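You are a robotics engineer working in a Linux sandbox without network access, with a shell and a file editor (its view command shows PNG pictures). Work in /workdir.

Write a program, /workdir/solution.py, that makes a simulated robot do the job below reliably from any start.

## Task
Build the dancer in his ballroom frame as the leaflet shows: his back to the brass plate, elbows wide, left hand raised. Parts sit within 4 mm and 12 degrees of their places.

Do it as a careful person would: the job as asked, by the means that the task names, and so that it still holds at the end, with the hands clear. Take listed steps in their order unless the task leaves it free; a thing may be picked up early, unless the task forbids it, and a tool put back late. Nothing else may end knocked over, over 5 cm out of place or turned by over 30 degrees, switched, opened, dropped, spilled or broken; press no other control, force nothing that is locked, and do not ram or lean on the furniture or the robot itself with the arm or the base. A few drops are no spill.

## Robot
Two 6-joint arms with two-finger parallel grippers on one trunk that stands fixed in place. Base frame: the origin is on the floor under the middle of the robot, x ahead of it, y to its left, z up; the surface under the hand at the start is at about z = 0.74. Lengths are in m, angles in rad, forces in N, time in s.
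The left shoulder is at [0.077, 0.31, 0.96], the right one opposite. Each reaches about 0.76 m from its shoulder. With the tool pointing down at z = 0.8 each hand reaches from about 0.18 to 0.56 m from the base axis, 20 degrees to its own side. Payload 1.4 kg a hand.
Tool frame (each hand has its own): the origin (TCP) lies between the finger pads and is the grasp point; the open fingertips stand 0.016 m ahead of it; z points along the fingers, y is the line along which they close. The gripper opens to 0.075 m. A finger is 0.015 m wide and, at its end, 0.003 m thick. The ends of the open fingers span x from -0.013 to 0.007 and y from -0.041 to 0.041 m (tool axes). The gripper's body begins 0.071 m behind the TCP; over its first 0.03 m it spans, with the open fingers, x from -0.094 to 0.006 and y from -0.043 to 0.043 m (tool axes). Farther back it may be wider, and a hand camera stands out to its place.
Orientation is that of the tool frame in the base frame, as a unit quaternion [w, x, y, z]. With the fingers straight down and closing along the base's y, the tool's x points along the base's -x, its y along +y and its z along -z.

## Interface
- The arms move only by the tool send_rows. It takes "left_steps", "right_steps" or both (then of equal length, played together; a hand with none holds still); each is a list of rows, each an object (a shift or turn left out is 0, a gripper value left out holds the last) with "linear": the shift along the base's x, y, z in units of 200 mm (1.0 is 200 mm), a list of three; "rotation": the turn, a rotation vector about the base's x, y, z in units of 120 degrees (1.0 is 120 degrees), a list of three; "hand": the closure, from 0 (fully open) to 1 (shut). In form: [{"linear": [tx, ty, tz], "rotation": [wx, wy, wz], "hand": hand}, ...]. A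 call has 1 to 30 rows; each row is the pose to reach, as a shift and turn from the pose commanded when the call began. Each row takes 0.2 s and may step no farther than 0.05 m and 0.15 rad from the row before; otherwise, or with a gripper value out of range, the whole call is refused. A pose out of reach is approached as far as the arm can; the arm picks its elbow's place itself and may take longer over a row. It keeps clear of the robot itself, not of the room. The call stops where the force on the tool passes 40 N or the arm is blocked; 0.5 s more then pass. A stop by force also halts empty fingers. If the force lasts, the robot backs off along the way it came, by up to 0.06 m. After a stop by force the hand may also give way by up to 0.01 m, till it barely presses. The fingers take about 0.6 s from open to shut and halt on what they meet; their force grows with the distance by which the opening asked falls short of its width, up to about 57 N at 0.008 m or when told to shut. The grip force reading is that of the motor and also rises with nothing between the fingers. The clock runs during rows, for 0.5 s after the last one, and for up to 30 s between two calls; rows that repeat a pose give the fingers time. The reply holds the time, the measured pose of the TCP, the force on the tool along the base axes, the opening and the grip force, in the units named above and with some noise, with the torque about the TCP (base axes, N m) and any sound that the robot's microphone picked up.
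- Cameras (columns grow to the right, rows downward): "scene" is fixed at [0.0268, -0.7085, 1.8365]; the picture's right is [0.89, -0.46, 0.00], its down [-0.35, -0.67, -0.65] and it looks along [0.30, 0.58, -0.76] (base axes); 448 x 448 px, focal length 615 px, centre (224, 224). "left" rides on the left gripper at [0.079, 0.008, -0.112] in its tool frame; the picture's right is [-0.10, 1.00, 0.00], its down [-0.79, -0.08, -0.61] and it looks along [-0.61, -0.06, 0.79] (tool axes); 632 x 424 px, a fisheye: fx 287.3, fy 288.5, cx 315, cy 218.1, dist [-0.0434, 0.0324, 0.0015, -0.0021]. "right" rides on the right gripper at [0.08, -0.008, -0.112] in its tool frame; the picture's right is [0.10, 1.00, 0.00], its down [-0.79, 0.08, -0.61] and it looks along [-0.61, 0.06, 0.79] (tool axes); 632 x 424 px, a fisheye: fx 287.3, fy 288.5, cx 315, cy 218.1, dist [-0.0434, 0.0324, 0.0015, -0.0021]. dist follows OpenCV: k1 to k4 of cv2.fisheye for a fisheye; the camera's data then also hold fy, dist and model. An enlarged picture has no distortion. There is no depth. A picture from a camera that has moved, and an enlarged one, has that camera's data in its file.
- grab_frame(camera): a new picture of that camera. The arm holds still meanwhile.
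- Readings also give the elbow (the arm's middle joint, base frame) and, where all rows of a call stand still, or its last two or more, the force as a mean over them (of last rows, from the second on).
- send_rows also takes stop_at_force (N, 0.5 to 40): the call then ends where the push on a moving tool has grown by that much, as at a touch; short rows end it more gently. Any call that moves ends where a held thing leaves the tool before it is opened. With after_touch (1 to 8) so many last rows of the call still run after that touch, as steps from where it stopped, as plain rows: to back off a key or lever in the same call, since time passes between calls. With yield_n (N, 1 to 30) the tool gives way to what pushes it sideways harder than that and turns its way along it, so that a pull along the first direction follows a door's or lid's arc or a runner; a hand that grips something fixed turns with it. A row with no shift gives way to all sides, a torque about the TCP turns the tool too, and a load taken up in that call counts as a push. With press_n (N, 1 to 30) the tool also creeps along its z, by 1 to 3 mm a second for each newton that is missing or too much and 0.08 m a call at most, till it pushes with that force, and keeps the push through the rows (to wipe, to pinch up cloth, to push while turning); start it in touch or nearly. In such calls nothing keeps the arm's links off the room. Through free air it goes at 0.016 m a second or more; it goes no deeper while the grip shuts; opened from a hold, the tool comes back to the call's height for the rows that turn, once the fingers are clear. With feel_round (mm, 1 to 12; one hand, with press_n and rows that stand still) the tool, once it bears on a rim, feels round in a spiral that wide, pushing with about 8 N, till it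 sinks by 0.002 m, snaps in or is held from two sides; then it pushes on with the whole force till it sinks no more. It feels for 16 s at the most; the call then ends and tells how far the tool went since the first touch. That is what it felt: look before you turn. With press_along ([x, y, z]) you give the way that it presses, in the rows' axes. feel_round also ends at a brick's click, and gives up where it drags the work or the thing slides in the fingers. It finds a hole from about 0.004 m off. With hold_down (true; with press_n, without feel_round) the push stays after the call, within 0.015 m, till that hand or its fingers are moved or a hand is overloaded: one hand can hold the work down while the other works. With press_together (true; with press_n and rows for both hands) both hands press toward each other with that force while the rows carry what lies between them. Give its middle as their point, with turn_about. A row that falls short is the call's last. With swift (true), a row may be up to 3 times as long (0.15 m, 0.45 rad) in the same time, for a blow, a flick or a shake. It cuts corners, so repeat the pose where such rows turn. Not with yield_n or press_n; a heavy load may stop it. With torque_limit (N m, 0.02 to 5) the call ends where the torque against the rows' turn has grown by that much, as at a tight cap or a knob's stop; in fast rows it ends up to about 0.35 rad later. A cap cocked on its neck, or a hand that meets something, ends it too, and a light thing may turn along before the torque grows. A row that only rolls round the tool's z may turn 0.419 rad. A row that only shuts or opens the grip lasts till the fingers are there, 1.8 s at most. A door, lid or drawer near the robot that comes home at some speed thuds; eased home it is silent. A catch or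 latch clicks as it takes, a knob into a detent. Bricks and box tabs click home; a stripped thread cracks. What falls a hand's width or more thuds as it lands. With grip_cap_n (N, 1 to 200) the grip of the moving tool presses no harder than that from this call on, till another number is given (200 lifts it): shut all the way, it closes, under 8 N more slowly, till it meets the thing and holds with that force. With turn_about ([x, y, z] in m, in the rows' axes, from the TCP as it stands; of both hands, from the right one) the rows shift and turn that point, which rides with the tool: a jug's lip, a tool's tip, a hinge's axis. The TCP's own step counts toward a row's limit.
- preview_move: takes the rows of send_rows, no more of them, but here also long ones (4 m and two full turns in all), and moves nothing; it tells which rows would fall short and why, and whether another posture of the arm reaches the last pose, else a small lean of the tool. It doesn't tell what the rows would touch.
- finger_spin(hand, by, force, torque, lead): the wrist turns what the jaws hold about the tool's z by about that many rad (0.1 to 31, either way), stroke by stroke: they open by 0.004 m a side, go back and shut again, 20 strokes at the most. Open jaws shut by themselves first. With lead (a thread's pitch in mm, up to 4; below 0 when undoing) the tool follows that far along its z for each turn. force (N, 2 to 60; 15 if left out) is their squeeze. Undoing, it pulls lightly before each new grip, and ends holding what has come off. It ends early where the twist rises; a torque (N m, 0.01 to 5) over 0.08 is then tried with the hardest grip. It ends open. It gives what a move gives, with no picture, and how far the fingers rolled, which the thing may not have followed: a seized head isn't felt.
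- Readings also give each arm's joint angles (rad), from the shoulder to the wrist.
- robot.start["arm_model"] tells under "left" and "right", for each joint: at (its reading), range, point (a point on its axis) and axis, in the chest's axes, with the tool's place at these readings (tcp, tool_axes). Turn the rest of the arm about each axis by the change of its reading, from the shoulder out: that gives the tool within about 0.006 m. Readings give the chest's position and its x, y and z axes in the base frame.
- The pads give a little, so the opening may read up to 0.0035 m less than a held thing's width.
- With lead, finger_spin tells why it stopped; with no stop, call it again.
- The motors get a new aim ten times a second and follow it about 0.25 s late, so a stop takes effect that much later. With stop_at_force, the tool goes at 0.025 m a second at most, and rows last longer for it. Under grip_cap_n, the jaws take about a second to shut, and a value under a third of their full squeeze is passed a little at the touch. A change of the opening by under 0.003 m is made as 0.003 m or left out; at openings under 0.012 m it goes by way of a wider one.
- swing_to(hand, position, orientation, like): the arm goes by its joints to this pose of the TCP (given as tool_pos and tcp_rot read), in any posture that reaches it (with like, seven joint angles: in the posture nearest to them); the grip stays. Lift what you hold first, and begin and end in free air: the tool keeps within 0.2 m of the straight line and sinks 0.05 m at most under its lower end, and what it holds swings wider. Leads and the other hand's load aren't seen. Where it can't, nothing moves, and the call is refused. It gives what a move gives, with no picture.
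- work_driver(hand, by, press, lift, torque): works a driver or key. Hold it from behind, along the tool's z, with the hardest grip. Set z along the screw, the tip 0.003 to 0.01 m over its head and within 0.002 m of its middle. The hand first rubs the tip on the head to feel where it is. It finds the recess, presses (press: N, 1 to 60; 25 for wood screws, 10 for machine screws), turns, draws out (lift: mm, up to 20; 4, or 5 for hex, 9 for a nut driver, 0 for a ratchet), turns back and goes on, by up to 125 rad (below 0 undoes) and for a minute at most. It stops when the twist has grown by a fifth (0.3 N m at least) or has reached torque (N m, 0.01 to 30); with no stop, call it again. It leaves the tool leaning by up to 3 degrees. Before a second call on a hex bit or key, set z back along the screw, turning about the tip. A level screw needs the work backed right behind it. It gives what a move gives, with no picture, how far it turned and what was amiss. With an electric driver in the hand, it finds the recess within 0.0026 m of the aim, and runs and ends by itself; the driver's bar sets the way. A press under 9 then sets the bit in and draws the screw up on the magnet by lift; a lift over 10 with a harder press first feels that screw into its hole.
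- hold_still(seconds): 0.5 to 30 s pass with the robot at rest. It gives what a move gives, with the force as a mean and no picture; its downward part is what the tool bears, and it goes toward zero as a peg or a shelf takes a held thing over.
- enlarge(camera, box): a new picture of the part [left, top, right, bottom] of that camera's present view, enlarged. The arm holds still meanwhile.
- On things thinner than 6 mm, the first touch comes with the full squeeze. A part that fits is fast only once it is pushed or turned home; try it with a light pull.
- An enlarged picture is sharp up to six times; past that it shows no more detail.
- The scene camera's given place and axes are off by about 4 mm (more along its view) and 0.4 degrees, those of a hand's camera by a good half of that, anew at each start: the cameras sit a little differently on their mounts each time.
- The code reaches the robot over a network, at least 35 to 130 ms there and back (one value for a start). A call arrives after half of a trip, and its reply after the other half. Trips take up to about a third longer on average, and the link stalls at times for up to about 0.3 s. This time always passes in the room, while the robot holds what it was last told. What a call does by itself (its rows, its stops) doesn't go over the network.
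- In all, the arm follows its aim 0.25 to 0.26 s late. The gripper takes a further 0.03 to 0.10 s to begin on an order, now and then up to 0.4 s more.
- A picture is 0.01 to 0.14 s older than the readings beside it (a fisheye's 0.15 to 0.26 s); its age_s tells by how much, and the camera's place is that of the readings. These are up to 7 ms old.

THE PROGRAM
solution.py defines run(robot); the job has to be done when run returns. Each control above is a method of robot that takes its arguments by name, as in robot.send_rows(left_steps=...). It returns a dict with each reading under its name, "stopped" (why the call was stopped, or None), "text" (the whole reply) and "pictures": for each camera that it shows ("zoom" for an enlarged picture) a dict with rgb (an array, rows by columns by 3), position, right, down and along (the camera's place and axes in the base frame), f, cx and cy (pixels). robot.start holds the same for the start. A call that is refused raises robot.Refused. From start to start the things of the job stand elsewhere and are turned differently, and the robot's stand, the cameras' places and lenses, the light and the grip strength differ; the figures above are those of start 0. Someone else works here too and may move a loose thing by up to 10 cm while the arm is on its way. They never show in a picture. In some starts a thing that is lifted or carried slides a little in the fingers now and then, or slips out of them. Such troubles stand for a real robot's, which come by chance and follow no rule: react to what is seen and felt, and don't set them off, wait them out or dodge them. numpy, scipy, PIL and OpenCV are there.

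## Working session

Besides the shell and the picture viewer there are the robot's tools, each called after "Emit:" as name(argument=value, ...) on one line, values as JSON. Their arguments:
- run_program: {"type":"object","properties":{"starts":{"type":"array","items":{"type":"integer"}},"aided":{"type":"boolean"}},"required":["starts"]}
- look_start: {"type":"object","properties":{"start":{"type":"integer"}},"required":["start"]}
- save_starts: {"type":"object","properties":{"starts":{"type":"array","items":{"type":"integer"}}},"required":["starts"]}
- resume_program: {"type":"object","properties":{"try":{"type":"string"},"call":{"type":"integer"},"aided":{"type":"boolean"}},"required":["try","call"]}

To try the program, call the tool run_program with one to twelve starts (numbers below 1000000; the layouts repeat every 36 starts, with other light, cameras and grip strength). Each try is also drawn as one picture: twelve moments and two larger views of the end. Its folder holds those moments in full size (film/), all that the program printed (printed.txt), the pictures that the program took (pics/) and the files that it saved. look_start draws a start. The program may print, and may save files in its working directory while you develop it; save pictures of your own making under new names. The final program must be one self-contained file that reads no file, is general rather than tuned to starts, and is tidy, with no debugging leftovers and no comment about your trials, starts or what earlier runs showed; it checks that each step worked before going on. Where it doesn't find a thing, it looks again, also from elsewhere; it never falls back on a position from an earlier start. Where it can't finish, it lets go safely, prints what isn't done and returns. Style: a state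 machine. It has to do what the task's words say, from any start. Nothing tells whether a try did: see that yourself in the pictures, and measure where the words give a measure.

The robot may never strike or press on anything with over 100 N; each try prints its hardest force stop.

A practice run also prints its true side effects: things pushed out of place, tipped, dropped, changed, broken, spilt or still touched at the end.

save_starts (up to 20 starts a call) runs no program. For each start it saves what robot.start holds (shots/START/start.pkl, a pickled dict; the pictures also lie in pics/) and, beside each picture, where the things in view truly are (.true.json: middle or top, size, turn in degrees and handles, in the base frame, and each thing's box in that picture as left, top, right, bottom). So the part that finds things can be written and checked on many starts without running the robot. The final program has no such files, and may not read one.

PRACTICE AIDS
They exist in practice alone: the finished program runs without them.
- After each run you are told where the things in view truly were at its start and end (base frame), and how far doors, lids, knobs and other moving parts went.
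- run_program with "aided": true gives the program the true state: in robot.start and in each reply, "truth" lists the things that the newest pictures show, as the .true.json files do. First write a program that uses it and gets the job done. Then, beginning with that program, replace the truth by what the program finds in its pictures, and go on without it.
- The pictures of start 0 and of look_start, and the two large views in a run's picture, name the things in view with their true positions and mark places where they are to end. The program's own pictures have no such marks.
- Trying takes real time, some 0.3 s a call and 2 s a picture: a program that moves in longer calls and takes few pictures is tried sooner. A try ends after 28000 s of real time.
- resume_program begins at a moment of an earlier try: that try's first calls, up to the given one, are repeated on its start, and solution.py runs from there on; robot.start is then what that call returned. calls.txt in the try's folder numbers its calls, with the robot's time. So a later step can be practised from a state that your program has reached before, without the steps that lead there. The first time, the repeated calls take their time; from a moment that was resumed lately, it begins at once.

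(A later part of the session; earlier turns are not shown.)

```bash
cd /workdir/dev; (timeout 280 python t25.py 033_start0 0.1 1 > /tmp/t25.out 2>&1 &) ; (timeout 570 python t5.py 0 1 3 6 > /tmp/t5.out 2>&1 &); cat l_job.py
```

```text
from k_plan import *


# ---------------------------------------------------------------- the job

MOST_SETBACKS, MOST_GRIPS, MOST_SEARCHES, MOST_REVIEWS = 15, 20, 3, 4    # for one step; the reviews for the whole job
TILTS = np.array([(0, 0, 0), (1, 0, 0), (-1, 0, 0), (0, 1, 0), (0, -1, 0), (0, 0, 0)]) * 1.5 * DEG


class Job:
    """A state machine. Each state does one thing, checks it, and gives the next state."""

    def __init__(self, robot):
        self.room = Room(robot)
        self.finder, self.planner = Finder(self.room), Planner(self.room)
        self.built, self.part, self.plan = {}, None, None
        self.at_peg, self.reviewed, self.reviews = False, False, 0
        self.take_up(STEPS[0])

    def run(self):
        state = self.survey
        while state:
            state = self.advance(state)

    def advance(self, state):
        try:
            return state()
        except (Setback, ArithmeticError, LookupError, ValueError) as setback:
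            print(f'{self.step.name}: {setback}')
            if not isinstance(setback,Setback): import traceback,sys;traceback.print_exc(file=sys.stdout) #DBG
            self.setbacks += 1
            return self.recover if self.setbacks <= MOST_SETBACKS else self.finish

    # ------------------------------------------------------------ helpers

    @property
    def arm(self):
        return self.plan.arm

    @property
    def bearer(self):
        return self.built.get(self.step.bearer, self.room.plinth)

    @property
    def seat(self):
        return self.bearer.pose @ self.plan.goal

    @property
    def depth(self):
        """How far the mouth of the hole is below the tip of the peg."""
        return self.step.length - self.off_seat()[2]

    def take_up(self, step):
        self.step, self.avoid = step, []
        self.setbacks = self.grips = self.searches = self.looks = self.tamps = 0

    def tool_at(self, height, aside=0, turned=(0, 0, 0)):
        """The tool's pose in which the held part is that high above its seat."""
        return self.seat @ pose(turn(turned), height * EZ + aside) @ inverse(self.part.T)

    def off_seat(self):
        """How the part is shifted and turned from its seat."""
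        return twist(inverse(self.seat) @ self.part.pose)

    def has_slid(self):
        shift, angle = gap(inverse(self.part.T), self.plan.hold)
        return shift > 3.5 * MM or angle > 7 * DEG

    def take_stock(self, arm):
        before = self.room.plinth.pose
        self.finder.take_stock(arm, [])
        shift, angle = gap(before, self.room.plinth.pose)
        if shift > 10 * MM or angle > 6 * DEG:
            raise Setback('the plinth has moved')

    def go(self, tool):
        """Takes the working hand to a pose; it looks around before it leaves the open.
        Where it doesn't get there, its grip stays among those to avoid."""
        arm, other = self.arm, self.arm.other
        crossed = (tool - other.tool)[1, 3] * BASE[arm.side][1] < 0
        if not other.held and gap(arm.tool, tool)[0] > 0.1 and (crossed or gap(other.tool, tool)[0] < 0.22):
            self.room.dismiss(other)
        self.avoid.append((arm, self.plan.hold))
        self.room.travel(arm, tool, make_way=not other.held)
        self.avoid.pop()
        self.take_stock(arm)
        arm.home_in(tool, 2.5 * MM)

    def watch(self, points, work, dislike=None):
        """Sets the other arm's camera to see the points, best from across the working arm's view."""
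        room, watcher = self.room, self.arm.other
        own = unit((work[0] @ self.arm.camera)[:3, 3] - points.mean(0))
        dislike = dislike or (lambda ways: 4 * (ways @ own) ** 2 + 2 * np.abs(ways[:, 2] - 0.4))
        if room.visit(watcher, points, 0.26, dislike, work, self.part):
            self.take_stock(watcher)
        else:
            room.park(watcher)

    def watch_part(self, work, dislike=None):
        self.watch(apply(self.part.pose, self.part.shape.skin(self.part.shape.radius / 2)[0]), work, dislike)

    def look(self, point, width):
        """Enlarged pictures of a place from each hand that faces it."""
        return [self.room.snap(arm, point, width) for arm in self.room.arms if arm.faces(point)]

    def look_at_part(self):
        return self.look(self.part.middle, 2.2 * self.part.shape.radius + 30 * MM)

    def near_peg(self, play):
        """The parts of the figure around the peg. They may have given way by the play, where they were touched."""
        tip = apply(self.seat, self.step.length * EZ)
        near = [thing for thing in self.built.values() if thing is self.bearer or np.linalg.norm(thing.middle - tip) < 0.08]
        for thing in near:
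            self.room.belief.loosen(thing, thing.scatter(play, 0.4 * play, 30 * play, 10 * play))
        return near

    def look_at_peg(self, reach, play=0.0):
        """Learns how the held part stands to the figure."""
        room, part = self.room, self.part
        points = np.concatenate([apply(part.pose, part.shape.hull), [apply(self.seat, (self.step.length - 0.03) * EZ)]])
        middle = (points.min(0) + points.max(0)) / 2
        pictures = self.look(middle, 2 * np.linalg.norm(points - middle, axis=1).max() + 25 * MM)
        room.belief.loosen(part, part.scatter(0.2 * reach, 0.05 * reach, 2 * reach, 6 * reach, self.arm.tool[:3, 1]))
        room.belief.loosen(room.plinth, room.plinth.scatter(0.1 * reach, 0, 0, reach))
        verdict = room.observe(pictures, [part, room.plinth] + self.near_peg(play) + self.arm.fingers, reach)
        print('   peg',len(pictures),' '.join(f'{t.kind[:6]}:{v:.2f}' for t,v in verdict.items() if v is not None),'off',self.off_seat()*1000,'hold',twist(inverse(self.plan.hold)@inverse(part.T))*1000) #DBG
        if min(verdict[part] or 0, verdict[self.bearer] or 0) < 0.35:
            raise Setback('the part or its peg is not where it should be')

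    def look_from_both_sides(self, points, distance):
        """Sets both cameras to see the points, from other sides than the present ones."""
        room, middle = self.room, points.mean(0)
        earlier = [unit((arm.tool @ arm.camera)[:3, 3] - middle) for arm in room.arms]
        for arm in room.arms:
            if room.visit(arm, points, distance, lambda ways: 2 * np.abs(ways[:, 2] - 0.35) + crowding(ways, earlier, 0.9), subject=self.part):
                earlier.append(unit((arm.tool @ arm.camera)[:3, 3] - middle))
                self.finder.take_stock(arm, [])

    def feel(self, aside, yaw):
        """Presses the part gently on the peg's tip; gives how deep it got."""
        for force in (1, 2):
            self.arm.press_down(self.tool_at(self.step.length - 2 * MM, aside, yaw * EZ), force, (6 + 4 * force) * MM)
            print('   feel',aside[:2]*1000,'%.1f'%(yaw/DEG),force,(self.off_seat()-np.r_[0,0,self.step.length,0,0,0])*1000) #DBG
            if not 3.3 * MM < self.depth < ON_PEG:
                break
        return self.depth

    def threaded(self):
        """Whether the hole has found the peg; where it feels so, a look has to bear that out."""
        if self.depth < ON_PEG:
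            return False
        self.look_at_peg(4 * MM, 1 * MM)
        return self.depth >= ON_PEG - 0.5 * MM

    def sunk(self):
        """How deep the part may sit on the step's peg, in whatever way; nothing if it is elsewhere."""
        points = apply(inverse(self.bearer.pose @ self.step.seat) @ self.part.pose, self.part.shape.hull)
        low, high = points.min(0), points.max(0)
        return max(self.step.length - low[2], 0) if high.min() > 0 and low[:2].max() < 0 else 0

    def pegged_on(self):
        """The plinth or the mat on whose peg the part may sit, or None."""
        part = self.part
        for stands in self.room.stands:
            if part.shape.depth(apply(inverse(part.pose) @ stands.pose, stands.shape.points)).min() < 0:
                return stands.carrier
        return self.room.plinth if self.sunk() else None

    def shown(self, base):
        """How well a mat or the plinth shows in its place; None if it isn't in view."""
        room = self.room
        room.belief.loosen(base, base.scatter(1 * MM, 0, 0, 0.005))
        return room.observe([room.snap(arm) for arm in room.arms], [base], 5 * MM, least=0.5)[base]

    def unwedge(self, arm, base):
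        """Turns the held part square to its peg, on which the grip may have wedged it."""
        part, axes = self.part, (base.pose if base.kind == 'mat' else self.bearer.pose @ self.step.seat)[:3, :3]
        for _ in range(3):
            seen = self.finder.examine(part, self.look_at_part(), [np.eye(4)])
            goal = pose(axes @ np.round(axes.T @ part.pose[:3, :3]), part.pose[:3, 3])
            print('   unwedge',seen,twist(inverse(goal)@part.pose)*1000) #DBG
            if not seen or not 0.06 < np.linalg.norm(goal - part.pose) / 2 ** 0.5 < 0.3:
                break
            arm.glide(goal @ inverse(part.T), 3 * MM, free=False)

    def draw_off(self, arm, base, height):
        """Lifts a lightly held part off a peg, bit by bit. If the peg's base comes along, it is set back and let go."""
        self.unwedge(arm, base)
        stages = [shifted(arm.tool, rise * EZ) for rise in np.linspace(0, height, int(height / 0.026) + 2)]
        before = self.shown(base)
        for last, stage in zip(stages, stages[1:]):
            with contextlib.suppress(Setback):
                arm.glide(stage, 4 * MM, free=False)
            after = self.shown(base)
            print('   drawn',base.kind,before,after,(arm.tool-stage)[:3,3]*1000) #DBG
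            if gap(arm.tool, stage)[0] > 0.015 or (before and after is not None and after < 0.7 * before - 0.05):
                arm.glide(last, 3 * MM, free=False)
                self.room.assume(self.part, self.part.pose, self.room.mat_near(self.part.middle))
                self.let_go(arm, 8 * MM)
                raise Setback('the part sticks on its peg')
        arm.grip(0)

    def close_on(self, arm, part, hold, force):
        """Shuts the fingers; tells whether they met the part."""
        arm.grip(0, force)
        print('   width %.1f %.1f'%(self.plan.width*1000,arm.opening*1000),'miss',twist(inverse(part.pose@hold)@arm.tool)*1000) #DBG
        if not max(self.plan.width - 6 * MM, EMPTY) < arm.opening < self.plan.width + 4 * MM:
            return False
        miss = apply(inverse(arm.tool), (part.pose @ hold)[:3, 3]) * [1, 0, 1]
        arm.held = part
        self.room.assume(part, arm.tool @ pose(position=miss) @ inverse(hold), arm.hand)
        return True

    def let_go(self, arm, wider):
        arm.held = None
        arm.grip(arm.opening + 1.5 * MM + wider)
        ways = np.array([backed(arm.tool, distance) for distance in np.linspace(BACK_OFF, BACK_OFF / 2, 5)])
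        arm.glide(ways[np.append(slack(arm.hand.joints(ways[:-1])) > 0.02, True).argmax()], 8 * MM)

    # ------------------------------------------------------------ states

    def survey(self):
        self.finder.survey()
        return self.seek if self.finder.missing else self.choose

    def choose(self):
        """Takes up the leaflet's next step, with the part that is easiest to bring."""
        step = next((step for step in STEPS if step.name not in self.built), None)
        self.part = self.plan = None
        if step is None:
            return self.finish if self.reviewed or self.reviews >= MOST_REVIEWS else self.review
        if step is not self.step:
            self.take_up(step)
        loose = [part for part in self.room.loose if part.kind == step.kind]
        if not loose or self.room.lost or self.finder.plinth_lost:
            return self.seek
        plans = list(filter(None, [self.planner.plan(part, step, self.bearer, self.avoid) for part in loose]))
        if not plans:
            raise Setback('no hand can take the part')
        self.plan = min(plans, key=lambda plan: plan.cost)
        self.part = self.plan.part
        return self.approach

    def decide(self):
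        """Plans the part's next move from where it is now."""
        plan = self.planner.plan(self.part, self.step, self.bearer, self.avoid)
        if plan is None:
            raise Setback('no way is known to bring the part to its peg')
        self.plan = plan
        if self.grips > MOST_GRIPS:
            return self.finish
        if self.arm.held is not self.part:
            return self.approach
        return {'seat': self.carry, 'table': self.put_down, 'air': self.offer}[plan.way]

    def approach(self):
        """Brings the open hand before the part, and looks at it closely."""
        room, arm, part = self.room, self.arm, self.part
        tool = part.pose @ self.plan.hold
        room.withdraw(arm)
        arm.grip(self.plan.opening)
        self.go(backed(tool, BACK_OFF))
        if not room.holder(part):
            self.watch_part([tool, backed(tool, BACK_OFF), shifted(tool, LIFT * EZ)])
        if not self.finder.examine(part, self.look_at_part(), variants(part.kind)):
            self.part = part if room.holder(part) else room.remove(part)
            raise Setback('the part is not where it was')
        shift, angle = gap(tool, part.pose @ self.plan.hold)
        if shift < 6 * MM and angle < 10 * DEG:
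            return self.take
        self.grips += 0.5
        return self.decide

    def take(self):
        """Closes the fingers on the part, and frees it from the table or from the other hand."""
        room, arm, part, plan = self.room, self.arm, self.part, self.plan
        giver = room.holder(part)
        self.grips += 1
        self.avoid.append((arm, plan.hold))
        arm.home_in(backed(part.pose @ plan.hold, 16 * MM), 2 * MM)
        if (room.observe(self.look_at_part(), [part] + arm.fingers, 3 * MM)[part] or 1) < 0.3:
            raise Setback('the part has moved')
        tool, base, sunk = part.pose @ plan.hold, None if giver else self.pegged_on(), self.sunk()
        arm.home_in(backed(tool, 16 * MM), 2 * MM)
        arm.glide(tool, 4 * MM, free=False)
        if gap(arm.tool, tool)[0] > 2.5 * MM:
            arm.glide(shifted(tool, ((tool - arm.tool)[:3, 3] / 2).clip(-2 * MM, 2 * MM)), 4 * MM, free=False)
        if gap(arm.tool, tool)[0] > 7 * MM:
            raise Setback('the hand does not get to the part')
        if not self.close_on(arm, part, plan.hold, LIGHT_GRIP if base else FULL_GRIP):
            self.let_go(arm, max(plan.opening - arm.opening, 6 * MM))
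            raise Setback('the fingers missed the part')
        if giver:
            self.let_go(giver, 8 * MM)
        elif base:
            self.draw_off(arm, base, LIFT + sunk)
        else:
            arm.glide(shifted(arm.tool, LIFT * EZ), 5 * MM)
        return self.gauge

    def gauge(self):
        """Measures how the part sits in the fingers."""
        part = self.part
        if not self.arm.other.faces(part.middle):
            self.watch_part([self.arm.tool])
        pictures = self.look_at_part()
        seen = self.finder.examine(part, pictures, variants(part.kind))
        if seen and part.kind in ROUND and hole_turn(part.shape, part.pose, pictures) is None:
            self.watch_part([self.arm.tool], lambda ways: 6 * (0.8 - np.abs(ways @ part.pose[:3, 2])).clip(0))
            seen = self.finder.examine(part, self.look_at_part(), variants(part.kind))
        if not seen:
            raise Setback('the part is not to be seen in the fingers')
        return self.decide

    def put_down(self):
        """Sets the part on a free place of the table."""
        room, arm, part = self.room, self.arm, self.part
        self.go(shifted(self.plan.goal, LIFT * EZ) @ inverse(part.T))
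        room.belief.loosen(part, part.scatter(*GRIP_PLAY, arm.tool[:3, 1]))
        room.observe(self.look_at_part(), [part] + arm.fingers, 4 * MM)
        arm.glide(shifted(self.plan.goal, (self.plan.release + 4 * MM) * EZ) @ inverse(part.T))
        arm.glide(shifted(self.plan.goal, (self.plan.release - 1.5 * MM) * EZ) @ inverse(part.T), 2 * MM, free=False)
        print('   down',twist(inverse(self.plan.goal)@part.pose)*1000) #DBG
        room.assume(part, self.plan.goal, room.mat_near(part.middle))
        self.let_go(arm, 11 * MM)
        return self.decide if part.kind == self.step.kind and self.step.name not in self.built else self.choose

    def offer(self):
        """Holds the part out for the other hand."""
        self.grips += 0.5
        self.room.dismiss(self.arm.other)
        self.go(self.plan.goal @ inverse(self.part.T))
        return self.decide

    def carry(self):
        """Brings the part above its peg."""
        step, plan = self.step, self.plan
        if plan.goal[2, 2] < 0:
            plan.goal, plan.hold = plan.goal @ RING_FLIP, RING_FLIP @ plan.hold
            self.room.assume(self.part, self.part.pose @ RING_FLIP, self.arm.hand)
        self.go(self.tool_at(step.length + STAND_OFF))
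        work = [self.tool_at(step.length + h) for h in (3 * MM, STAND_OFF)] + [backed(self.tool_at(plan.release), d) for d in (0, BACK_OFF)]
        self.watch(apply(self.seat, np.concatenate([ring(square(0.006), step.length + h) for h in (-0.006, 0.002, 0.008)])), work)
        self.look_at_peg(6 * MM)
        return self.gauge if self.has_slid() else self.align

    def align(self):
        """Brings the hole just above the peg's tip, till a look no longer tells anything new."""
        self.at_peg = True
        for height in (9 * MM, 3.5 * MM, 3.5 * MM, 3.5 * MM):
            self.arm.glide(self.tool_at(self.step.length + height), 5 * MM)
            before = self.off_seat()
            print('   glided',before*1000) #DBG
            self.look_at_peg(3 * MM)
            news = self.off_seat() - before
            if height < 5 * MM and np.linalg.norm(news[:3]) < 0.7 * MM and np.linalg.norm(news[3:]) < 2 * DEG:
                break
        return self.thread

    def thread(self):
        """Lowers the hole over the peg's tip. Where the part lands on the tip, it feels around for the hole;
        where the tip enters but the square doesn't, it turns the part a little each way."""
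        arm, length = self.arm, self.step.length
        for radius, turns in ((2 * MM, 3), (3.2 * MM, 8), (1.5 * MM, 8)):
            arm.home_in(self.tool_at(length + 3.5 * MM), 1.2 * MM, 3 * MM)
            arm.glide(self.tool_at(length - 6.5 * MM), 1.5 * MM, free=False)
            print('   tap',(self.off_seat()-np.r_[0,0,self.step.length,0,0,0])*1000) #DBG
            if self.threaded():
                return self.lower
            places, depths = np.append([np.zeros(3)], ring(oval(radius, radius, count=9 if radius > 2 * MM else 6), 0), 0), []
            for aside in places:
                depths.append(self.feel(aside, 0))
                if depths[-1] > min(min(depths) + 1.4 * MM, 3 * MM):
                    break
            for yaw in np.outer((1, -1), np.arange(1, turns + 1)).ravel() * 1.5 * DEG:
                if self.threaded():
                    return self.lower
                self.feel(places[np.argmax(depths)], yaw)
            if self.threaded():
                return self.lower
            arm.glide(self.tool_at(length + 3.5 * MM), 3 * MM)
            self.look_at_peg(4 * MM, 1 * MM)
        self.avoid.append((arm, self.plan.hold))
        raise Setback('the hole does not find the peg')

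    def lower(self):
        """Guides the part down its peg in a light grip, in which it can set itself straight, and lets go.
        Where the part sticks, it is pressed and rocked."""
        room, arm, part, plan = self.room, self.arm, self.part, self.plan
        off = self.off_seat()
        if np.linalg.norm(off[:2]) > 3.5 * MM:
            raise Setback('the part went beside its peg')
        part.put(self.seat @ untwist(off * [0, 0, 1, 1, 1, 0]), arm.hand)
        arm.grip(0, LIGHT_GRIP)
        print('   light %.1f %.1f'%(arm.opening*1000,arm.robot.last[arm.side+'_gripper_force'])) #DBG
        for tilt in TILTS:
            while (height := self.off_seat()[2]) > plan.release + 1 * MM:
                aim = max(height - 18 * MM, plan.release - 4 * MM)
                arm.glide(self.tool_at(aim), 4 * MM, free=False)
                print('   lowered',self.off_seat()*1000) #DBG
                if self.off_seat()[2] > (height + max(aim, 0)) / 2:
                    break
            if (height := self.off_seat()[2]) < plan.release + 1.5 * MM:
                break
            arm.press_down(self.tool_at(height, turned=tilt), 2.5, height - plan.release + 8 * MM)
            print('   pressed',self.off_seat()*1000) #DBG
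        arm.glide(self.tool_at(max(self.off_seat()[2] - 1 * MM, 0)), 4 * MM, free=False)
        slides = np.arange(3 * MM, min(off[2] - self.off_seat()[2] + 3 * MM, 20 * MM), 3 * MM)
        self.finder.examine(part, self.look_at_part(), pose(position=np.outer(slides, EZ)))
        print('   before letting go',self.off_seat()*1000) #DBG
        if self.depth < ON_PEG - 1.5 * MM:
            raise Setback('the part has slid in the fingers instead of down its peg')
        room.assume(part, self.seat, room.plinth)
        self.looks = self.tamps = 0
        self.let_go(arm, 6 * MM)
        return self.verify

    def verify(self):
        """Checks that the part sits on its seat; if in doubt, it looks again from elsewhere."""
        room, part, length = self.room, self.part, self.step.length
        room.belief.loosen(room.plinth, room.plinth.scatter(1.5 * MM, 0, 0, 0.02))
        self.near_peg(1 * MM)
        figure, reach = [room.plinth] + list(self.built.values()), length * bool(self.looks)
        room.assume(part, self.seat, room.plinth)
        if self.looks or not any(arm.faces(part.middle) for arm in room.arms):
            self.look_from_both_sides(apply(self.seat, part.shape.skin(part.shape.radius / 2)[0]), 0.22)
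        pictures = self.look(part.middle + reach / 2 * EZ, 2.2 * part.shape.radius + reach + 45 * MM)
        room.observe(pictures, figure, 5 * MM)
        moves = [pose(position=height * EZ) for height in np.arange(0, max(reach, 9 * MM), 4 * MM)]
        moves += [pose(turn(axis * angle), (length - 2 * MM) * EZ) for axis in around(angles=range(0, 360, 45)) for angle in (0.2, 0.5) if reach]
        seen = self.finder.examine(part, pictures, moves)
        off = self.off_seat()
        aside, turned = np.linalg.norm(off[:2]), np.linalg.norm(off[3:])
        print('   verify',seen,off*1000) #DBG
        if seen and aside < 3 * MM and turned < 10 * DEG and -4 * MM < off[2] < 2.5 * MM:
            part.put(shifted(self.seat, off[2] * EZ), room.plinth)
            room.belief.restart(part, part.scatter(*SEAT_PLAY))
            room.observe(pictures, figure + [part], 2 * MM)
            print('   seated',self.off_seat()*1000,'on plinth',twist(part.T)*1000) #DBG
            self.built[self.step.name], self.at_peg, self.reviewed = part, False, False
            return self.choose
        self.looks += 1
        if self.looks < (2 if seen else 3):
            return self.verify
        if seen and aside < 4 * MM and turned < 20 * DEG and self.depth > 3 * MM and self.tamps < 4:
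            return self.tamp
        self.at_peg = False
        if seen:
            room.assume(part, part.pose, room.table)
        else:
            self.part = room.remove(part)
        raise Setback('the part does not sit on its seat')

    def tamp(self):
        """Pushes a part that has stuck on its peg down with the shut fingertips."""
        room, part, height = self.room, self.part, max(self.off_seat()[2], 0)
        self.looks, self.tamps = 1, self.tamps + 1
        if found := self.planner.tamping(part, height):
            arm = self.plan.arm = found[0]
            touch = found[1]
            room.withdraw(arm)
            arm.grip(0, LIGHT_GRIP)
            before = [backed(shifted(part.pose @ touch, 5 * MM * EZ), distance) for distance in (0, BACK_OFF)]
            self.go(before[1])
            self.watch_part(before)
            for distance in (12 * MM, 0):
                room.observe(self.look_at_part(), [part, room.plinth] + self.near_peg(0) + arm.fingers, 4 * MM)
                arm.home_in(backed(shifted(part.pose @ touch, 5 * MM * EZ), distance), 1 * MM, 4 * MM)
            arm.glide(shifted(part.pose @ touch, -(height + min(self.tamps, 3) * 2 * MM) * EZ), 1.5 * MM, free=False)
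            print('   tamped',twist(inverse(part.pose)@arm.tool@inverse(touch))*1000,height*1000) #DBG
            arm.glide(before[0], 3 * MM, free=False)
            arm.glide(before[1])
        return self.verify

    def review(self):
        """Looks the figure over, and takes up again the steps whose parts have come off."""
        room = self.room
        self.reviews += 1
        figure = [room.plinth] + list(self.built.values())
        points = np.concatenate([apply(thing.pose, thing.shape.hull[::6]) for thing in figure[-10:]])
        self.look_from_both_sides(points, 0.3)
        middle = (points.min(0) + points.max(0)) / 2
        verdict = room.observe(self.look(middle, 2 * np.linalg.norm(points - middle, axis=1).max() + 0.04), figure, 5 * MM, 100)
        print('   review',' '.join(f'{t.kind[:12]}:{v:.2f}' for t,v in verdict.items() if v is not None)) #DBG
        self.reviewed = True
        for step in reversed(STEPS):
            part = self.built.get(step.name)
            if part and (verdict[part] or 1) < 0.25 and not any(later.name in self.built and later.locks(step) for later in STEPS):
                print(f'the {step.name} has come off')
                room.remove(self.built.pop(step.name))
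        return self.choose

    def recover(self):
        """Frees the hands after a setback, and finds out what they still hold."""
        room = self.room
        if room.plinth is None:
            return self.survey if self.finder.missing == KIT else self.choose
        for arm in room.arms:
            if arm.held:
                arm.grip(0, LIGHT_GRIP if self.at_peg else FULL_GRIP)
            if arm.held and arm.opening < EMPTY:
                part, arm.held = arm.held, None
                if self.at_peg:
                    room.assume(part, self.seat, room.plinth)
                else:
                    self.part = room.remove(part)
            elif arm.held and self.at_peg:
                self.draw_off(arm, room.plinth, max(self.depth + STAND_OFF, 0))
                self.at_peg = False
        holder = self.part and room.holder(self.part)
        for arm in room.arms:
            room.withdraw(arm)
            if arm is not holder and not self.at_peg:
                room.dismiss(arm)
        if self.at_peg:
            return self.verify
        if holder:
            self.finder.look_at_plinth(holder.other)
            self.plan.arm = holder
            return self.gauge if self.setbacks % 3 and not self.finder.plinth_lost else self.set_aside
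        return self.review if self.built and self.setbacks % 4 == 0 else self.choose

    def set_aside(self):
        """Puts the part down, to begin its step afresh."""
        self.plan = self.planner.leave(self.part) or self.plan
        return self.put_down if self.plan.way == 'table' else self.gauge

    def seek(self):
        """Looks for what has gone astray: first around where it was last, then all over the table."""
        room, finder = self.room, self.finder
        places = [apply(inverse(room.table.T), place)[:2] for place in room.lost] + [np.zeros(2)] * finder.plinth_lost
        for place in places:
            if finder.missing or finder.plinth_lost:
                finder.comb(place - 0.14, place + 0.14)
        if finder.missing or finder.plinth_lost:
            self.searches += 1
            finder.comb(*WHOLE_AREA)
        room.lost = []
        return self.choose if self.searches < MOST_SEARCHES or not (finder.missing or finder.plinth_lost) else self.finish

    def finish(self):
        """Leaves the hands empty and clear, and tells what isn't done."""
        room = self.room
        for arm in room.arms * 2:
            try:
                if arm.held and arm.opening > EMPTY and (plan := self.planner.leave(arm.held)):
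                    self.part, self.plan = arm.held, plan
                    self.put_down()
                room.dismiss(arm)
            except Setback as setback:
                print(f'while clearing the hands: {setback}')
        undone = [step.name for step in STEPS if step.name not in self.built]
        print('Not done: ' + ', '.join(undone) if undone else 'The dancer is built.')
```

```bash
cd /workdir/dev; cat g_arm.py h_room.py
```

```text
from f_space import *


# ---------------------------------------------------------------- one arm

LIGHT_GRIP, FULL_GRIP = 6, 200    # N


class Setback(Exception):
    """A step didn't work. The job then looks again and plans anew."""


def tool_reading(reply, side):
    w, x, y, z = reply[side + '_tcp_rot']
    return pose(Rotation.from_quat([x, y, z, w]).as_matrix(), reply[side + '_tool_pos'])


class Arm:
    """Moves one arm, and keeps its readings, its camera and what it holds."""
    ROCKING, STIFFNESS = np.array([11, 78, -28, 18, -16, 13]) * 1e-3, np.array([80, 80, 80, 10, 10, 10])    # rad, N m / rad

    def __init__(self, robot, side, belief):
        self.robot, self.side, self.belief = robot, side, belief
        self.hand, self.mount = Hand(side), Estimate(np.eye(4))
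        belief.restart(self.hand, np.diag(Hand.SPREAD ** 2))
        belief.restart(self.mount, np.diag(np.repeat([2 * MM, 0.004], 3) ** 2))
        self.fingers = [Thing('finger', FINGERS[s], np.eye(4), self.hand) for s in (1, -1)]
        self.held, self.other, self.shaken, self.sag = None, None, False, np.zeros(3)
        self.note(robot.start)
        self.aim = self.read
        self.grey = np.array([4.8, 0.04, -0.04], np.float32)    # the table's colour in this camera
        self.lens = Picture(robot.start['pictures'][side])
        self.camera = inverse(self.read) @ self.lens.read

    @property
    def tool(self):
        return self.hand.T

    def outline(self, tool):
        """The shapes, with their poses, that cover the arm and its hand in a tool pose."""
        centres = ball_centres(self.side, solve_joints(self.side, tool))
        return hand_outline(tool, self.opening) + [(RAILS, tool)] + list(zip(BALL_SHAPES, pose(position=centres)))

    def note(self, reply):
        self.opening = reply[self.side + '_opening']
        for s, finger in zip((1, -1), self.fingers):
            finger.T = jaw(s, self.opening)
        self.read = tool_reading(reply, self.side)
        self.belief.moved(self.hand, solve_joints(self.side, self.read))

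    def send(self, aims, opening=None, **options):
        """Plays commanded poses, one a row."""
        for part in np.split(aims, range(30, len(aims), 30)):
            turns = turn_vector(part[:, :3, :3] @ self.aim[:3, :3].T) / (120 * DEG)
            shifts = (part[:, :3, 3] - self.aim[:3, 3]) / 0.2
            grip = {} if opening is None else {'hand': float(np.clip(1 - opening / WIDEST, 0, 1))}
            rows = [dict(linear=shift.tolist(), rotation=rotation.tolist(), **grip) for shift, rotation in zip(shifts, turns)]
            try:
                reply = self.robot.send_rows(**{self.side + '_steps': rows}, **options)
            except self.robot.Refused as refusal:
                raise Setback(f'the {self.side} arm refused a move: {refusal}')
            self.note(reply)
            self.other.note(reply)
            self.aim, self.shaken = part[-1], True
            if reply['stopped'] or 'out of reach' in reply['text'] or gap(self.aim, self.read)[0] > 0.03:
                self.stay(reply)
                raise Setback(f'the {self.side} arm stopped short: {reply["stopped"] or "out of reach, or held back"}')

    def stay(self, reply):
        """Makes the pose that the arm has got to its commanded one, as a stop does by itself."""
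        self.aim = self.read
        if not reply['stopped']:
            with contextlib.suppress(self.robot.Refused):
                self.note(self.robot.swing_to(hand=self.side, position=reply[self.side + '_tool_pos'],
                                              orientation=reply[self.side + '_tcp_rot'], like=reply[self.side + '_joint angles']))

    def rows_to(self, start, end, pace):
        """Poses along a straight line of the joints, which begins and ends gently."""
        fine = forward(self.side, np.linspace(start, end, 30))
        shifts, turns = gap(fine[1:], fine[:-1])
        rows = np.append(0, np.cumsum(np.maximum(shifts / 0.045, turns / 0.14) / pace + 1e-9))
        count = int(rows[-1]) + (3 if rows[-1] > 0.8 else 1)
        k = np.arange(count) + 0.5
        steps = np.minimum(np.minimum(k, count - k) / 2, 1)
        share = np.interp(np.cumsum(steps) / steps.sum() * rows[-1], rows, np.linspace(0, 1, 30))
        return forward(self.side, start + share[:, None] * (end - start))

    def follow(self, route, pace=1.0, opening=None):
        """Goes through joint readings."""
        route = [solve_joints(self.side, self.aim)] + list(route)
        self.sag *= 0.3
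        self.send(np.concatenate([self.rows_to(a, b, pace) for a, b in zip(route, route[1:])]), opening)

    def rock(self, goal, pace, fade, lean=0):
        """Goes straight to a true pose, at a pace per row. The joints are rocked meanwhile by about what their friction
        takes, so that they follow closely and give way softly. lean: what is added to the joints' aims."""
        shift, angle = gap(self.tool, goal)
        count = int(max(shift, 0.12 * angle) / pace) + 1
        rows = np.arange(count + len(fade))
        path = self.hand.joints(shifted(between(self.tool, goal, np.minimum((rows + 1) / count, 1)), self.sag))
        rocking = np.append(np.ones(count), fade) * (-1) ** rows[::-1] * (rows % 30 < 29)
        sizes = self.ROCKING * [1, max(self.hand.loads(path[-1])[1], 0.24), 1, 1, 1, 1]
        self.send(forward(self.side, path + lean + rocking[:, None] * sizes))
        open('glides.txt','a').write(repr((self.side,len(fade),count,*[np.round(v,4).tolist() for v in (self.hand.q,solve_joints(self.side,self.aim)-self.hand.q,self.tool[:3,3]-goal[:3,3],turn_vector(self.tool[:3,:3]@goal[:3,:3].T),self.sag,self.robot.last[self.side+'_ft_force'],self.robot.last[self.side+'_ft_torque'])]))+'\n') #DBG

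    def glide(self, goal, pace=6 * MM, free=True):
        """Goes straight to a true pose. In free air, what is left of the way tells how the arm sags."""
        self.rock(goal, pace, [1, *np.linspace(1, 0.3, 10), 0])
        if free:
            self.sag = np.clip(self.sag + 0.4 * (goal - self.tool)[:3, 3].clip(-2 * MM, 2 * MM), -3.5 * MM, 3.5 * MM)

    def press_down(self, goal, force, farthest):
        """Goes to a true pose while the held part presses straight down with a force; unless something stops it,
        that takes it 5 mm to the farthest distance lower."""
        levers = jacobian(self.side, self.hand.q, self.held.pose[:3, 3])[2]
        give = levers / self.STIFFNESS
        self.rock(goal, 1.5 * MM, [1, 1, 1, 0.6, 0], -give * np.clip(force, *np.array([5 * MM, farthest]) / (levers @ give)))

    def home_in(self, goal, tolerance, pace=6 * MM):
        """Glides through free air till the tool is that near to a pose."""
        for _ in range(4):
            shift, angle = gap(self.tool, goal)
            if max(shift, 0.08 * angle) < tolerance:
                break
            self.glide(goal, pace)

    def grip(self, opening, force=FULL_GRIP):
        self.send(self.aim[None], opening, grip_cap_n=force)

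    def picture(self, data):
        picture = Picture(data)
        picture.chain = [self.hand, Node(self.camera), self.mount, Node(np.eye(4), [0.4 * MM, 0.002])]
        picture.blockers = [(finger.shape, finger.chain) for finger in self.fingers] + [(RAILS, [self.hand])]
        picture.grey = self.grey
        return picture

    def faces(self, point):
        seen = apply(inverse(self.tool @ self.camera), point)
        return bool(seen[2] > 0.6 * np.linalg.norm(seen) and self.lens.contains(self.lens.pixels(seen), 25))

    def settle(self):
        """Waits till the camera, whose pictures come late, has been at rest."""
        if self.shaken or self.other.shaken:
            reply = self.robot.hold_still(seconds=0.5)
            for arm in (self, self.other):
                arm.note(reply)
                arm.shaken = False

    def frame(self):
        self.settle()
        return self.picture(self.robot.grab_frame(camera=self.side)['pictures'][self.side])

    def zoom(self, point, width):
        """An enlarged picture that spans the width around a point of the room."""
        seen = apply(inverse(self.tool @ self.camera @ self.mount.T), point)
        rim = seen + ring(oval(width / 2, width / 2), 0) @ frame(seen, EX).T
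        wanted = rim[:, :2] / rim[:, 2:].clip(0.2 * np.linalg.norm(seen))
        middle = self.lens.pixels(np.append((wanted.min(0) + wanted.max(0)) / 2, 1))
        for half in range(30, 200, 2):
            corners = np.clip(middle + square(half), 0, self.lens.size).astype(int)
            rays = self.lens.rays(corners)
            if np.ptp(rays[:, :2] / rays[:, 2:], axis=0).max() > np.ptp(wanted, axis=0).max() and np.ptp(corners, axis=0).min() > 30:
                break
        self.settle()
        reply = self.robot.enlarge(camera=self.side, box=corners[2].tolist() + corners[0].tolist())
        return self.picture(reply['pictures']['zoom'])
from g_arm import *


# ---------------------------------------------------------------- the room: looking and getting about

def sphere(count):
    k = np.arange(count) + 0.5
    z, around = 1 - 2 * k / count, k * np.pi * (3 - 5 ** 0.5)
    return np.stack([np.sqrt(1 - z * z) * np.cos(around), np.sqrt(1 - z * z) * np.sin(around), z], 1)


def passing(points):
    """How near to the origin the straight line between each two of the points passes."""
    products = points @ points.T
    own = np.diag(products)[:, None]
    lengths = own + own.T - 2 * products + 1e-9
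    share = ((own - products) / lengths).clip(0, 1)
    return np.sqrt((own - 2 * share * (own - products) + share ** 2 * lengths).clip(0))


# How well a pose is known: across and along the upright (for a grip, the line of the fingers), in tilt and about it.
PLAY, GRIP_PLAY, SEAT_PLAY = (1.5 * MM, 1.5 * MM, 0.05, 0.05), (2 * MM, 0.7 * MM, 0.04, 0.08), (0.5 * MM, 1 * MM, 0.02, 0.04)
OPEN = 17 * MM    # the clearance that quick moves need
REST = {'left': np.array([0.7, -0.45, 0.2, 1.2, 0, 0]), 'right': np.array([-0.7, -0.45, 0.2, 1.2, 0, 0])}
RAISED = np.array([(-0.45, 0.2, 1.2), (-0.45, -0.1, 1.1), (-0.3, -0.5, 1), (0, -0.6, 0.6)])    # shoulder, elbow and wrist of high postures


class Room:
    """Both arms and everything that they know of."""

    def __init__(self, robot):
        self.robot, self.belief, self.random = robot, Belief(), np.random.default_rng(0)
        self.arms = [Arm(robot, side, self.belief) for side in ('left', 'right')]
        self.arms[0].other, self.arms[1].other = self.arms[::-1]
        self.table = Estimate(pose(position=(0.4, 0.13, TABLE_HEIGHT)))
        self.belief.restart(self.table, np.diag(np.square([0.1, 0.1, 1e-4, 2e-4, 2e-4, 0.01])))
        self.mats = [self.add('mat', MAT, shifted(self.table.T, side * MAT_OFFSET * EY), (6 * MM, 1e-4, 2e-4, 0.025), self.table)
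                     for side in (1, -1)]
        self.stands = [Thing('stands', shape, np.eye(4), mat) for shape, mat in zip(STANDS, self.mats)]
        self.basket = Thing('basket', BASKET, np.eye(4), self.table)
        self.beam = Thing('beam', BEAM, np.eye(4))
        self.leaflet = self.plinth = None
        self.parts, self.unknown, self.lost = [], [], []

    def holder(self, part):
        return next((arm for arm in self.arms if arm.held is part), None)

    @property
    def things(self):
        found = [thing for thing in (self.leaflet, self.plinth) if thing]
        return self.mats + self.stands + [self.basket, self.beam] + found + self.parts

    @property
    def loose(self):
        return [part for part in self.parts if part.carrier is not self.plinth]

    def remove(self, part):
        self.parts.remove(part)
        self.lost.append(part.middle)
        self.belief.forget(part)

    def mat_near(self, point):
        return self.mats[int(point[1] < self.table.T[1, 3])]

    def add(self, kind, shape, T, play, carrier=None):
        carrier = carrier or self.mat_near(T[:3, 3])
        thing = Thing(kind, shape, inverse(carrier.pose) @ T, carrier)
        self.belief.restart(thing, thing.scatter(*play))
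        return thing

    def assume(self, part, T, carrier):
        """Takes a part to be in about this pose, whatever was known before."""
        part.put(T, carrier)
        held = isinstance(carrier, Hand)
        self.belief.restart(part, part.scatter(*GRIP_PLAY, carrier.T[:3, 1]) if held else part.scatter(*PLAY))

    # ------------------------------------------------------------ looking

    def snap(self, arm, point=None, width=None):
        """A whole picture, or an enlarged one around a point."""
        picture, other = arm.frame() if point is None else arm.zoom(point, width), arm.other
        picture.blockers += [(finger.shape, finger.chain) for finger in other.fingers]
        picture.blockers += [(shape, [Node(T)]) for shape, T in other.outline(other.tool)[2:] if picture.may_show(shape, T)]
        return picture

    def views(self, pictures, things):
        """For each picture, those of the things that it may show, and what else may hide them."""
        views = []
        for picture in pictures:
            near = [thing for thing in dict.fromkeys(self.things + things) if picture.may_show(thing.shape, thing.pose)]
            views.append((picture, [(t.shape, t.chain) for t in near if t in things],
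                          [(t.shape, t.chain) for t in near if t not in things and t.kind != 'mat']))
        return views

    def observe(self, pictures, things, reach, count=160, least=0.25, nudges=()):
        """Fits things to pictures and learns from those whose contours are there. Gives each one's support,
        or None where too little of it is in view. nudges: estimates, with poses for the fit to begin from."""
        verdict = dict.fromkeys(things)
        while things and pictures:
            fit = self.belief.propose(self.views(pictures, things), reach, count, nudges)
            for thing in things:
                share, points = fit.support(thing)
                verdict[thing] = share if points >= 12 else None
            absent = [thing for thing in things if verdict[thing] is not None and verdict[thing] < least]
            if not absent:
                self.belief.accept(fit)
                break
            fit.undo()
            things = [thing for thing in things if thing not in absent]
        return verdict

    def track(self, thing, pictures):
        """Learns from a loose thing in pictures, and follows it if it has shifted a little.
        Tells whether it is there, or gives None where too little of its place is in view."""
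        for shift in (0, 0.01):
            self.belief.loosen(thing, thing.scatter(shift, 0, 0, 10 * shift))
            share = self.observe(pictures, [thing], 5 * MM + 2 * shift, least=0.45)[thing]
            if share is None or share >= 0.45:
                return share and True
        return False

    def replace(self, old, kind, shape, T):
        """Puts a large thing at a new pose, if there is one."""
        if T is None:
            return old
        if old is None:
            return self.add(kind, shape, T, (4 * MM, 0.2 * MM, 0.001, 0.03), self.table)
        old.put(T, self.table)
        self.belief.restart(old, old.scatter(4 * MM, 0.2 * MM, 0.001, 0.03))
        return old

    def keep(self, picture, arm):
        """Fixes a picture to the table as it is now, for use after the arm has gone on."""
        if self.plinth:
            picture.blockers.append((PLINTH, self.plinth.chain))
        return picture.freeze(self.mats[self.arms.index(arm)])

    # ------------------------------------------------------------ getting about

    def space(self, arm=None, without=(), extra=()):
        """What an arm has to keep clear of; without an arm, the room alone."""
        hands = [a.hand for a in self.arms if arm is None or a is arm]
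        obstacles = [(t.shape, t.pose) for t in self.things + self.unknown if t not in without and t.carrier not in hands]
        floors = [mat.pose for mat in self.mats], self.plinth and self.plinth.pose
        if arm is None:
            return Space(obstacles + list(extra), *floors)
        other = arm.other
        obstacles += hand_outline(other.tool, other.opening)
        return Space(obstacles + list(extra), *floors, ball_centres(other.side, solve_joints(other.side, other.tool)))

    def clearance(self, arm, space, tools):
        """How far the arm, as it is now and with what it holds, would keep from everything."""
        out = np.minimum(space.hand_clear(tools, arm.opening), space.arm_clear(arm.hand, tools))
        return out if arm.held is None else np.minimum(out, space.clear(arm.held.shape, tools @ arm.held.T))

    def way_out(self, arm, tool, space):
        """The pose in the open that is safest to reach in a straight line from a tool pose, or the one nearest to that."""
        start = self.clearance(arm, space, tool[None])[0]
        best = 100 * max(OPEN - start, 0), tool
        ways = np.concatenate([[EZ, -tool[:3, 2]], sphere(50)[:35]])
        costs, least = np.zeros(len(ways)), min(slack(arm.hand.joints(tool)), 0.04) - 0.01
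        for distance in np.arange(5, 180, 5) * MM:
            if not len(ways) or costs.min() >= best[0]:
                break
            tools = pose(tool[:3, :3], tool[:3, 3] + ways * distance)
            clear = self.clearance(arm, space, tools)
            costs += 5 * MM * (1 + 3 * np.exp(-(clear - min(start, 0)) / (3 * MM)))
            costs[(clear < min(start, 4 * MM) - 1.2 * MM) | (slack(arm.hand.joints(tools, rough=True)) < least)] = np.inf
            total = costs + 100 * (OPEN - clear).clip(0)
            if total.min() < best[0]:
                best = total.min(), tools[total.argmin()]
            ways, costs = ways[costs < best[0]], costs[costs < best[0]]
        return best[1]

    def route(self, arm, goal, space, margin=OPEN + 1 * MM):
        """Stops (joint readings) on a way to a tool pose that is free by the margin, or None."""
        ends, rest = np.stack([arm.tool, goal]), REST[arm.side]
        lifts = np.array([0.03, 0.06, 0.1, 0.16, 0.24])[:, None]
        near = [pose(T[:3, :3], T[:3, 3] + lifts * way) for T in ends
                for way in (EZ, -T[:3, 2], unit(BASE[arm.side] + 0.3 * EZ - T[:3, 3]))]
        q = arm.hand.joints(np.concatenate([ends] + near))
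        mixed = q[0] + self.random.random((60, 1)) * (q[1] - q[0])
        mixed[:, 1:4] += self.random.random((60, 1)) * (RAISED[1] - mixed[:, 1:4])
        beside = q[:2, None] + self.random.normal(size=(2, 20, 6)) * 0.2
        raised = [[end[0], *posture, *share * end[4:]] for end in q[:2] for posture in RAISED for share in (0, 1)]
        q = np.concatenate([q, mixed + self.random.normal(size=(60, 6)) * 0.18, *beside, raised, [rest]])
        tools = arm.hand.true(q)
        clear = self.clearance(arm, space, tools)
        keep = (slack(q) > 0.03) & (clear > min(clear[:2].min(), margin) + 4 * MM)
        keep[:2] = True
        q, tools = q[keep], tools[keep]
        shifts, turns = gap(tools[:, None], tools)
        rows = np.maximum(np.maximum(shifts / 0.045, turns / 0.14), np.abs(q[:, None] - q).max(-1) / 0.14) + 3
        costs, checked = rows.copy(), set()
        for _ in range(200):
            before = dijkstra(costs, indices=0, return_predecessors=True)[1]
            if before[1] < 0:
                return None
            path = [1]
            while path[0]:
                path.insert(0, before[path[0]])
            for a, b in zip(path, path[1:]):
                if (a, b) not in checked:
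                    leg = np.linspace(q[a], q[b], int(rows[a, b] * 4))
                    on_way = arm.hand.true(leg)
                    shift, angle = gap(on_way[:, None], ends)
                    needed = (clear[:2] - 4 * MM + 0.1 * (shift + 0.05 * angle)).min(1).clip(max=margin)
                    spare = self.clearance(arm, space, on_way) - needed
                    if spare.min() < 0:
                        costs += 2 * (costs > 0) * np.exp(-(passing(q - leg[spare.argmin()]) / 0.25) ** 2)
                        costs[a, b] = costs[b, a] = 0
                        break
                    checked.add((a, b))
            else:
                return q[path[1:]]
        return None

    def withdraw(self, arm):
        """Takes a hand into the open."""
        tool = self.way_out(arm, arm.tool, self.space(arm))
        if gap(tool, arm.tool)[0] > 1 * MM:
            arm.glide(tool, 8 * MM)

    def travel(self, arm, goal, make_way=True):
        """Takes an arm to a tool pose, or to the open before it. The other arm makes way where it has to;
        where there is only a narrow way, the arm goes slowly."""
        self.withdraw(arm)
        for attempt, (margin, pace) in enumerate([(18 * MM, 1), (18 * MM, 1), (13 * MM, 0.5), (10 * MM, 0.3)]):
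            space = self.space(arm)
            blocked = self.clearance(arm, space, goal[None]) < np.minimum(self.clearance(arm, self.space(), goal[None]), OPEN) - 2 * MM
            stops = None if make_way and blocked[0] and not attempt else self.route(arm, self.way_out(arm, goal, space), space, margin)
            if stops is not None:
                return arm.follow(stops, pace if arm.held is None else 0.8 * pace)
            if make_way:
                self.dismiss(arm.other)
        raise Setback(f'no free way for the {arm.side} arm')

    def park(self, arm):
        if np.abs(arm.hand.q - REST[arm.side]).max() > 0.1:
            self.travel(arm, arm.hand.true(REST[arm.side]), make_way=False)

    def dismiss(self, arm):
        """Parks an arm; where the other one bars its way, that one goes first."""
        try:
            self.park(arm)
        except Setback:
            self.park(arm.other)
            self.park(arm)

    def viewpoints(self, arm, points, distance, dislike, space, covers):
        """Tool poses, best first, from which the arm's camera sees the points past the covers.
        dislike: the cost of each direction from the points to the camera."""
        count, target = 6000, points.mean(0)
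        ways = sphere(count * 2)[:int(count * 1.15)][self.random.permutation(int(count * 1.15))[:count]]
        far, roll = self.random.uniform(0.9, 1.9, count), self.random.uniform(0, 2 * np.pi, count)
        up, aside = self.random.uniform(12, 30, count) * DEG, self.random.uniform(-20, 20, count) * DEG
        axes = frame(-ways, [0.3, 0.9, 0.1]) @ about(2, roll) @ about(1, aside) @ about(0, -up)
        tools = pose(axes, target + ways * (distance * far)[:, None]) @ inverse(arm.camera)
        q = arm.hand.joints(tools, rough=True)
        cost = dislike(ways) + 1.5 * np.abs(far - 1) + 0.3 * np.abs(q - arm.hand.q).max(1) + np.abs(up - 18 * DEG) + 0.5 * np.abs(aside)
        cost[(slack(q) < 0.06) | (tools[:, 2, 3] < TABLE_HEIGHT + 0.035)] = np.inf
        order = np.argsort(cost)[:min(400, np.isfinite(cost).sum())]
        found = []
        for batch in np.array_split(order, 8):
            for k in batch[self.clearance(arm, space, tools[batch]) > OPEN + 2 * MM] if len(batch) else ():
                camera, own = tools[k] @ arm.camera, [(finger.shape, tools[k] @ finger.T) for finger in arm.fingers]
                outside = ~arm.lens.contains(arm.lens.pixels(apply(inverse(camera), points)))
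                found.append((cost[k] + 4 * (outside | hidden(points, camera[:3, 3], covers + own)).mean(), k))
                if len(found) >= 25:
                    break
            if len(found) >= 25:
                break
        return [(cost, tools[k]) for cost, k in sorted(found)[:4]]

    def visit(self, arm, points, distance, dislike, work=(), subject=None):
        """Takes an arm's camera to where it sees the points; tells whether there was such a place.
        work: tool poses that the other arm is about to take; the view is meant for the first."""
        self.withdraw(arm)
        other = arm.other
        covers = [(t.shape, t.pose) for t in self.things if t.kind != 'mat' and t.carrier is not arm.hand and t is not subject]
        covers += other.outline(work[0] if len(work) else other.tool)
        later = self.space(arm, extra=[item for tool in work for item in other.outline(tool)])
        space = self.space(arm) if len(work) else later
        for _, tool in self.viewpoints(arm, points, distance, dislike, later, covers):
            stops = self.route(arm, tool, space)
            if stops is not None:
                arm.follow(stops)
                return True
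        return False
```

```bash
cd /workdir/dev; cat build.py drive.py stub_full.py; sleep 120; cat /tmp/t25.out | tail; cat /tmp/t5.out | tail -20
```

```text
"""concatenates the modules into /workdir/final.py"""
import re,glob,ast,sys
HEAD='''"""Builds the dancer on his plinth, part by part, in the order of the leaflet.

The shapes of the parts are fitted to the pictures of both hand cameras. One Kalman filter keeps the poses of all
things together with the errors of both arms, so that one hand can watch while the other works. For each part a
planner finds a grip that reaches from where it lies to its peg, if need be by way of the table or the other hand.
The class Job, at the end, is the state machine that runs it all.
"""
import os

os.environ['OMP_NUM_THREADS'] = os.environ['OPENBLAS_NUM_THREADS'] = '1'    # the matrices are too small for threads

'''
parts=[]
for f in sorted(glob.glob('/workdir/dev/[a-l]_*.py')):
    lines=[l for l in open(f).read().split('\n') if not l.endswith('#DBG') and not re.match(r'from [a-l]_\w+ import \*|import time$',l)]
    parts.append('\n'.join(lines).strip('\n'))
text=HEAD+'\n\n\n'.join(parts)+'\n\n\ndef run(robot):\n    Job(robot).run()\n'
open('/workdir/final.py','w').write(text)
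tree=ast.parse(text)
defs=[n.name for n in ast.walk(tree) if isinstance(n,(ast.FunctionDef,ast.ClassDef))]+[t.id for n in tree.body if isinstance(n,ast.Assign) for x in n.targets for t in ast.walk(x) if isinstance(t,ast.Name)]
print('unused:',[d for d in set(defs) if not d.startswith('__') and len(re.findall(r'\b'+d+r'\b',text))<=defs.count(d)])
top=[n.name for n in tree.body if isinstance(n,(ast.FunctionDef,ast.ClassDef))];print('twice:',[d for d in set(top) if top.count(d)>1])
print(len(text.split('\n')),'lines; longest',sorted(map(len,text.split('\n')))[-5:],'DBG' in text,'time.' in text)
"""dev driver: logs states, checkpoints each step, draws fits"""
import os,sys,glob,json,traceback,time,pickle
from l_job import *
import dbg,viz
np.set_printoptions(precision=1,suppress=True,linewidth=200)
def mend(J):
    r=J.room;r.arms[0].other,r.arms[1].other=r.arms[::-1]
    for o,k,v in [(r,'lost',[]),(J.finder,'plinth_lost',False),(J.finder,'overlooked',True),(J,'at_peg',False),(J,'reviewed',False),(J,'reviews',0),(J,'searches',0),(J,'looks',0),(J,'tamps',0)]+[]:
        if not hasattr(o,k): setattr(o,k,v)
    pass
    if J.step: J.step=next(s for s in STEPS if s.name==J.step.name)
def number(): return int(os.getcwd().split('start')[-1])
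def drive(robot,stop=None,resume=None,patch=None,cap=1e9,skip=()):
    sys.stdout=open('log.txt','w',1);os.makedirs('ck',exist_ok=True);os.makedirs('v',exist_ok=True)
    pickle.dump(dict(robot.start),open('start.pkl','wb'));robot=dbg.Spy(robot)
    STEPS[:]=[s for s in STEPS if not any(k in s.name for k in skip)]
    if resume:
        path,n=resume;J,name=dbg.load(path,robot);robot.n=n;mend(J)
    else: J=Job(robot);name='survey'
    if patch: patch(J)
    obs=Room.observe
    def observe(room,pictures,things,*a,**k):
        v=obs(room,pictures,things,*a,**k)
        if any(p.fisheye is None for p in pictures) and any(t.kind not in('finger',) for t in things):
            ims=[viz.draw(p,th,bl,count=150) for p,th,bl in room.views(pictures,things)]
            h=max(i.shape[0] for i in ims);im=np.hstack([np.pad(i,((0,h-i.shape[0]),(0,0),(0,0))) for i in ims])
            cv2.imwrite(f'v/{robot.n:04d}.jpg',im[...,::-1],[1,85])
        return v
    Room.observe=observe
    state=getattr(J,name)
    while state:
        name=state.__name__
        p=J.plan
        print(robot.stamp(),name.upper(),J.step.name if J.step else '',f'{p.arm.side} {p.way} c{p.cost:.1f} w{p.width*1000:.0f} rel{p.release*1000:.0f}' if p and name in('approach','carry','put_down','offer') else '')
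        if name in('choose','decide','carry','recover','align','approach','verify','seek','review'): 
            dbg.dump((J,name),f'ck/{robot.n:04d}_{name}.pkl')
        if stop and stop(J,name): break
        if time.time()-robot.t0>cap and name in('choose','decide','recover','seek'): break
        try: state=J.advance(state)
        except Exception: traceback.print_exc(file=sys.stdout);break
    print(robot.stamp(),'END')
import os
os.environ['OMP_NUM_THREADS']=os.environ['OPENBLAS_NUM_THREADS']='1'
import sys;sys.path.insert(0,'/workdir/dev')
import drive
def run(robot):
    drive.drive(robot,cap=6600)
raised forearm: the part is not where it was
raised forearm     16s approach recover seek approach carry tamp tamp
level forearm: the part is not where it was
level forearm      25s approach put_down approach recover seek approach put_down approach carry
raised hand         6s approach carry
level hand: the fingers missed the part
level hand         13s approach recover approach put_down approach carry
neck ring           3s approach carry
The dancer is built.
approach carry review finish calls 889 rows 8968
start 0 [0.38 0.17] yaw -106
  transfers 24 time 69
start 1 [0.32 0.1 ] yaw -120
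  transfers 24 time 138
```

```bash
cd /workdir/dev; python build.py; cd /tmp && time python -c "
import sys; sys.path.insert(0,'/workdir')
import final; print('ok', final.Job)"; sleep 100; cat /tmp/t5.out; free -m
```

```text
unused: []
twice: []
3162 lines; longest [146, 147, 148, 149, 149] False False
ok <class 'final.Job'>
start 0 [0.38 0.17] yaw -106
  transfers 24 time 69
start 1 [0.32 0.1 ] yaw -120
  transfers 24 time 138
start 3 [0.34 0.18] yaw -12
  transfers 25 time 117
               total        used        free      shared  buff/cache   available
Mem:            3984         501        3378          13         382        3482
Swap:              0           0           0
real	0m0.418s
user	0m0.366s
sys	0m0.039s
```

```bash
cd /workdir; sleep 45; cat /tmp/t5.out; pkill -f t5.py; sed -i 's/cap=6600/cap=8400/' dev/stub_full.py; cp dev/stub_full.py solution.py
```

```text
start 0 [0.38 0.17] yaw -106
  transfers 24 time 69
start 1 [0.32 0.1 ] yaw -120
  transfers 24 time 138
start 3 [0.34 0.18] yaw -12
  transfers 25 time 117
```

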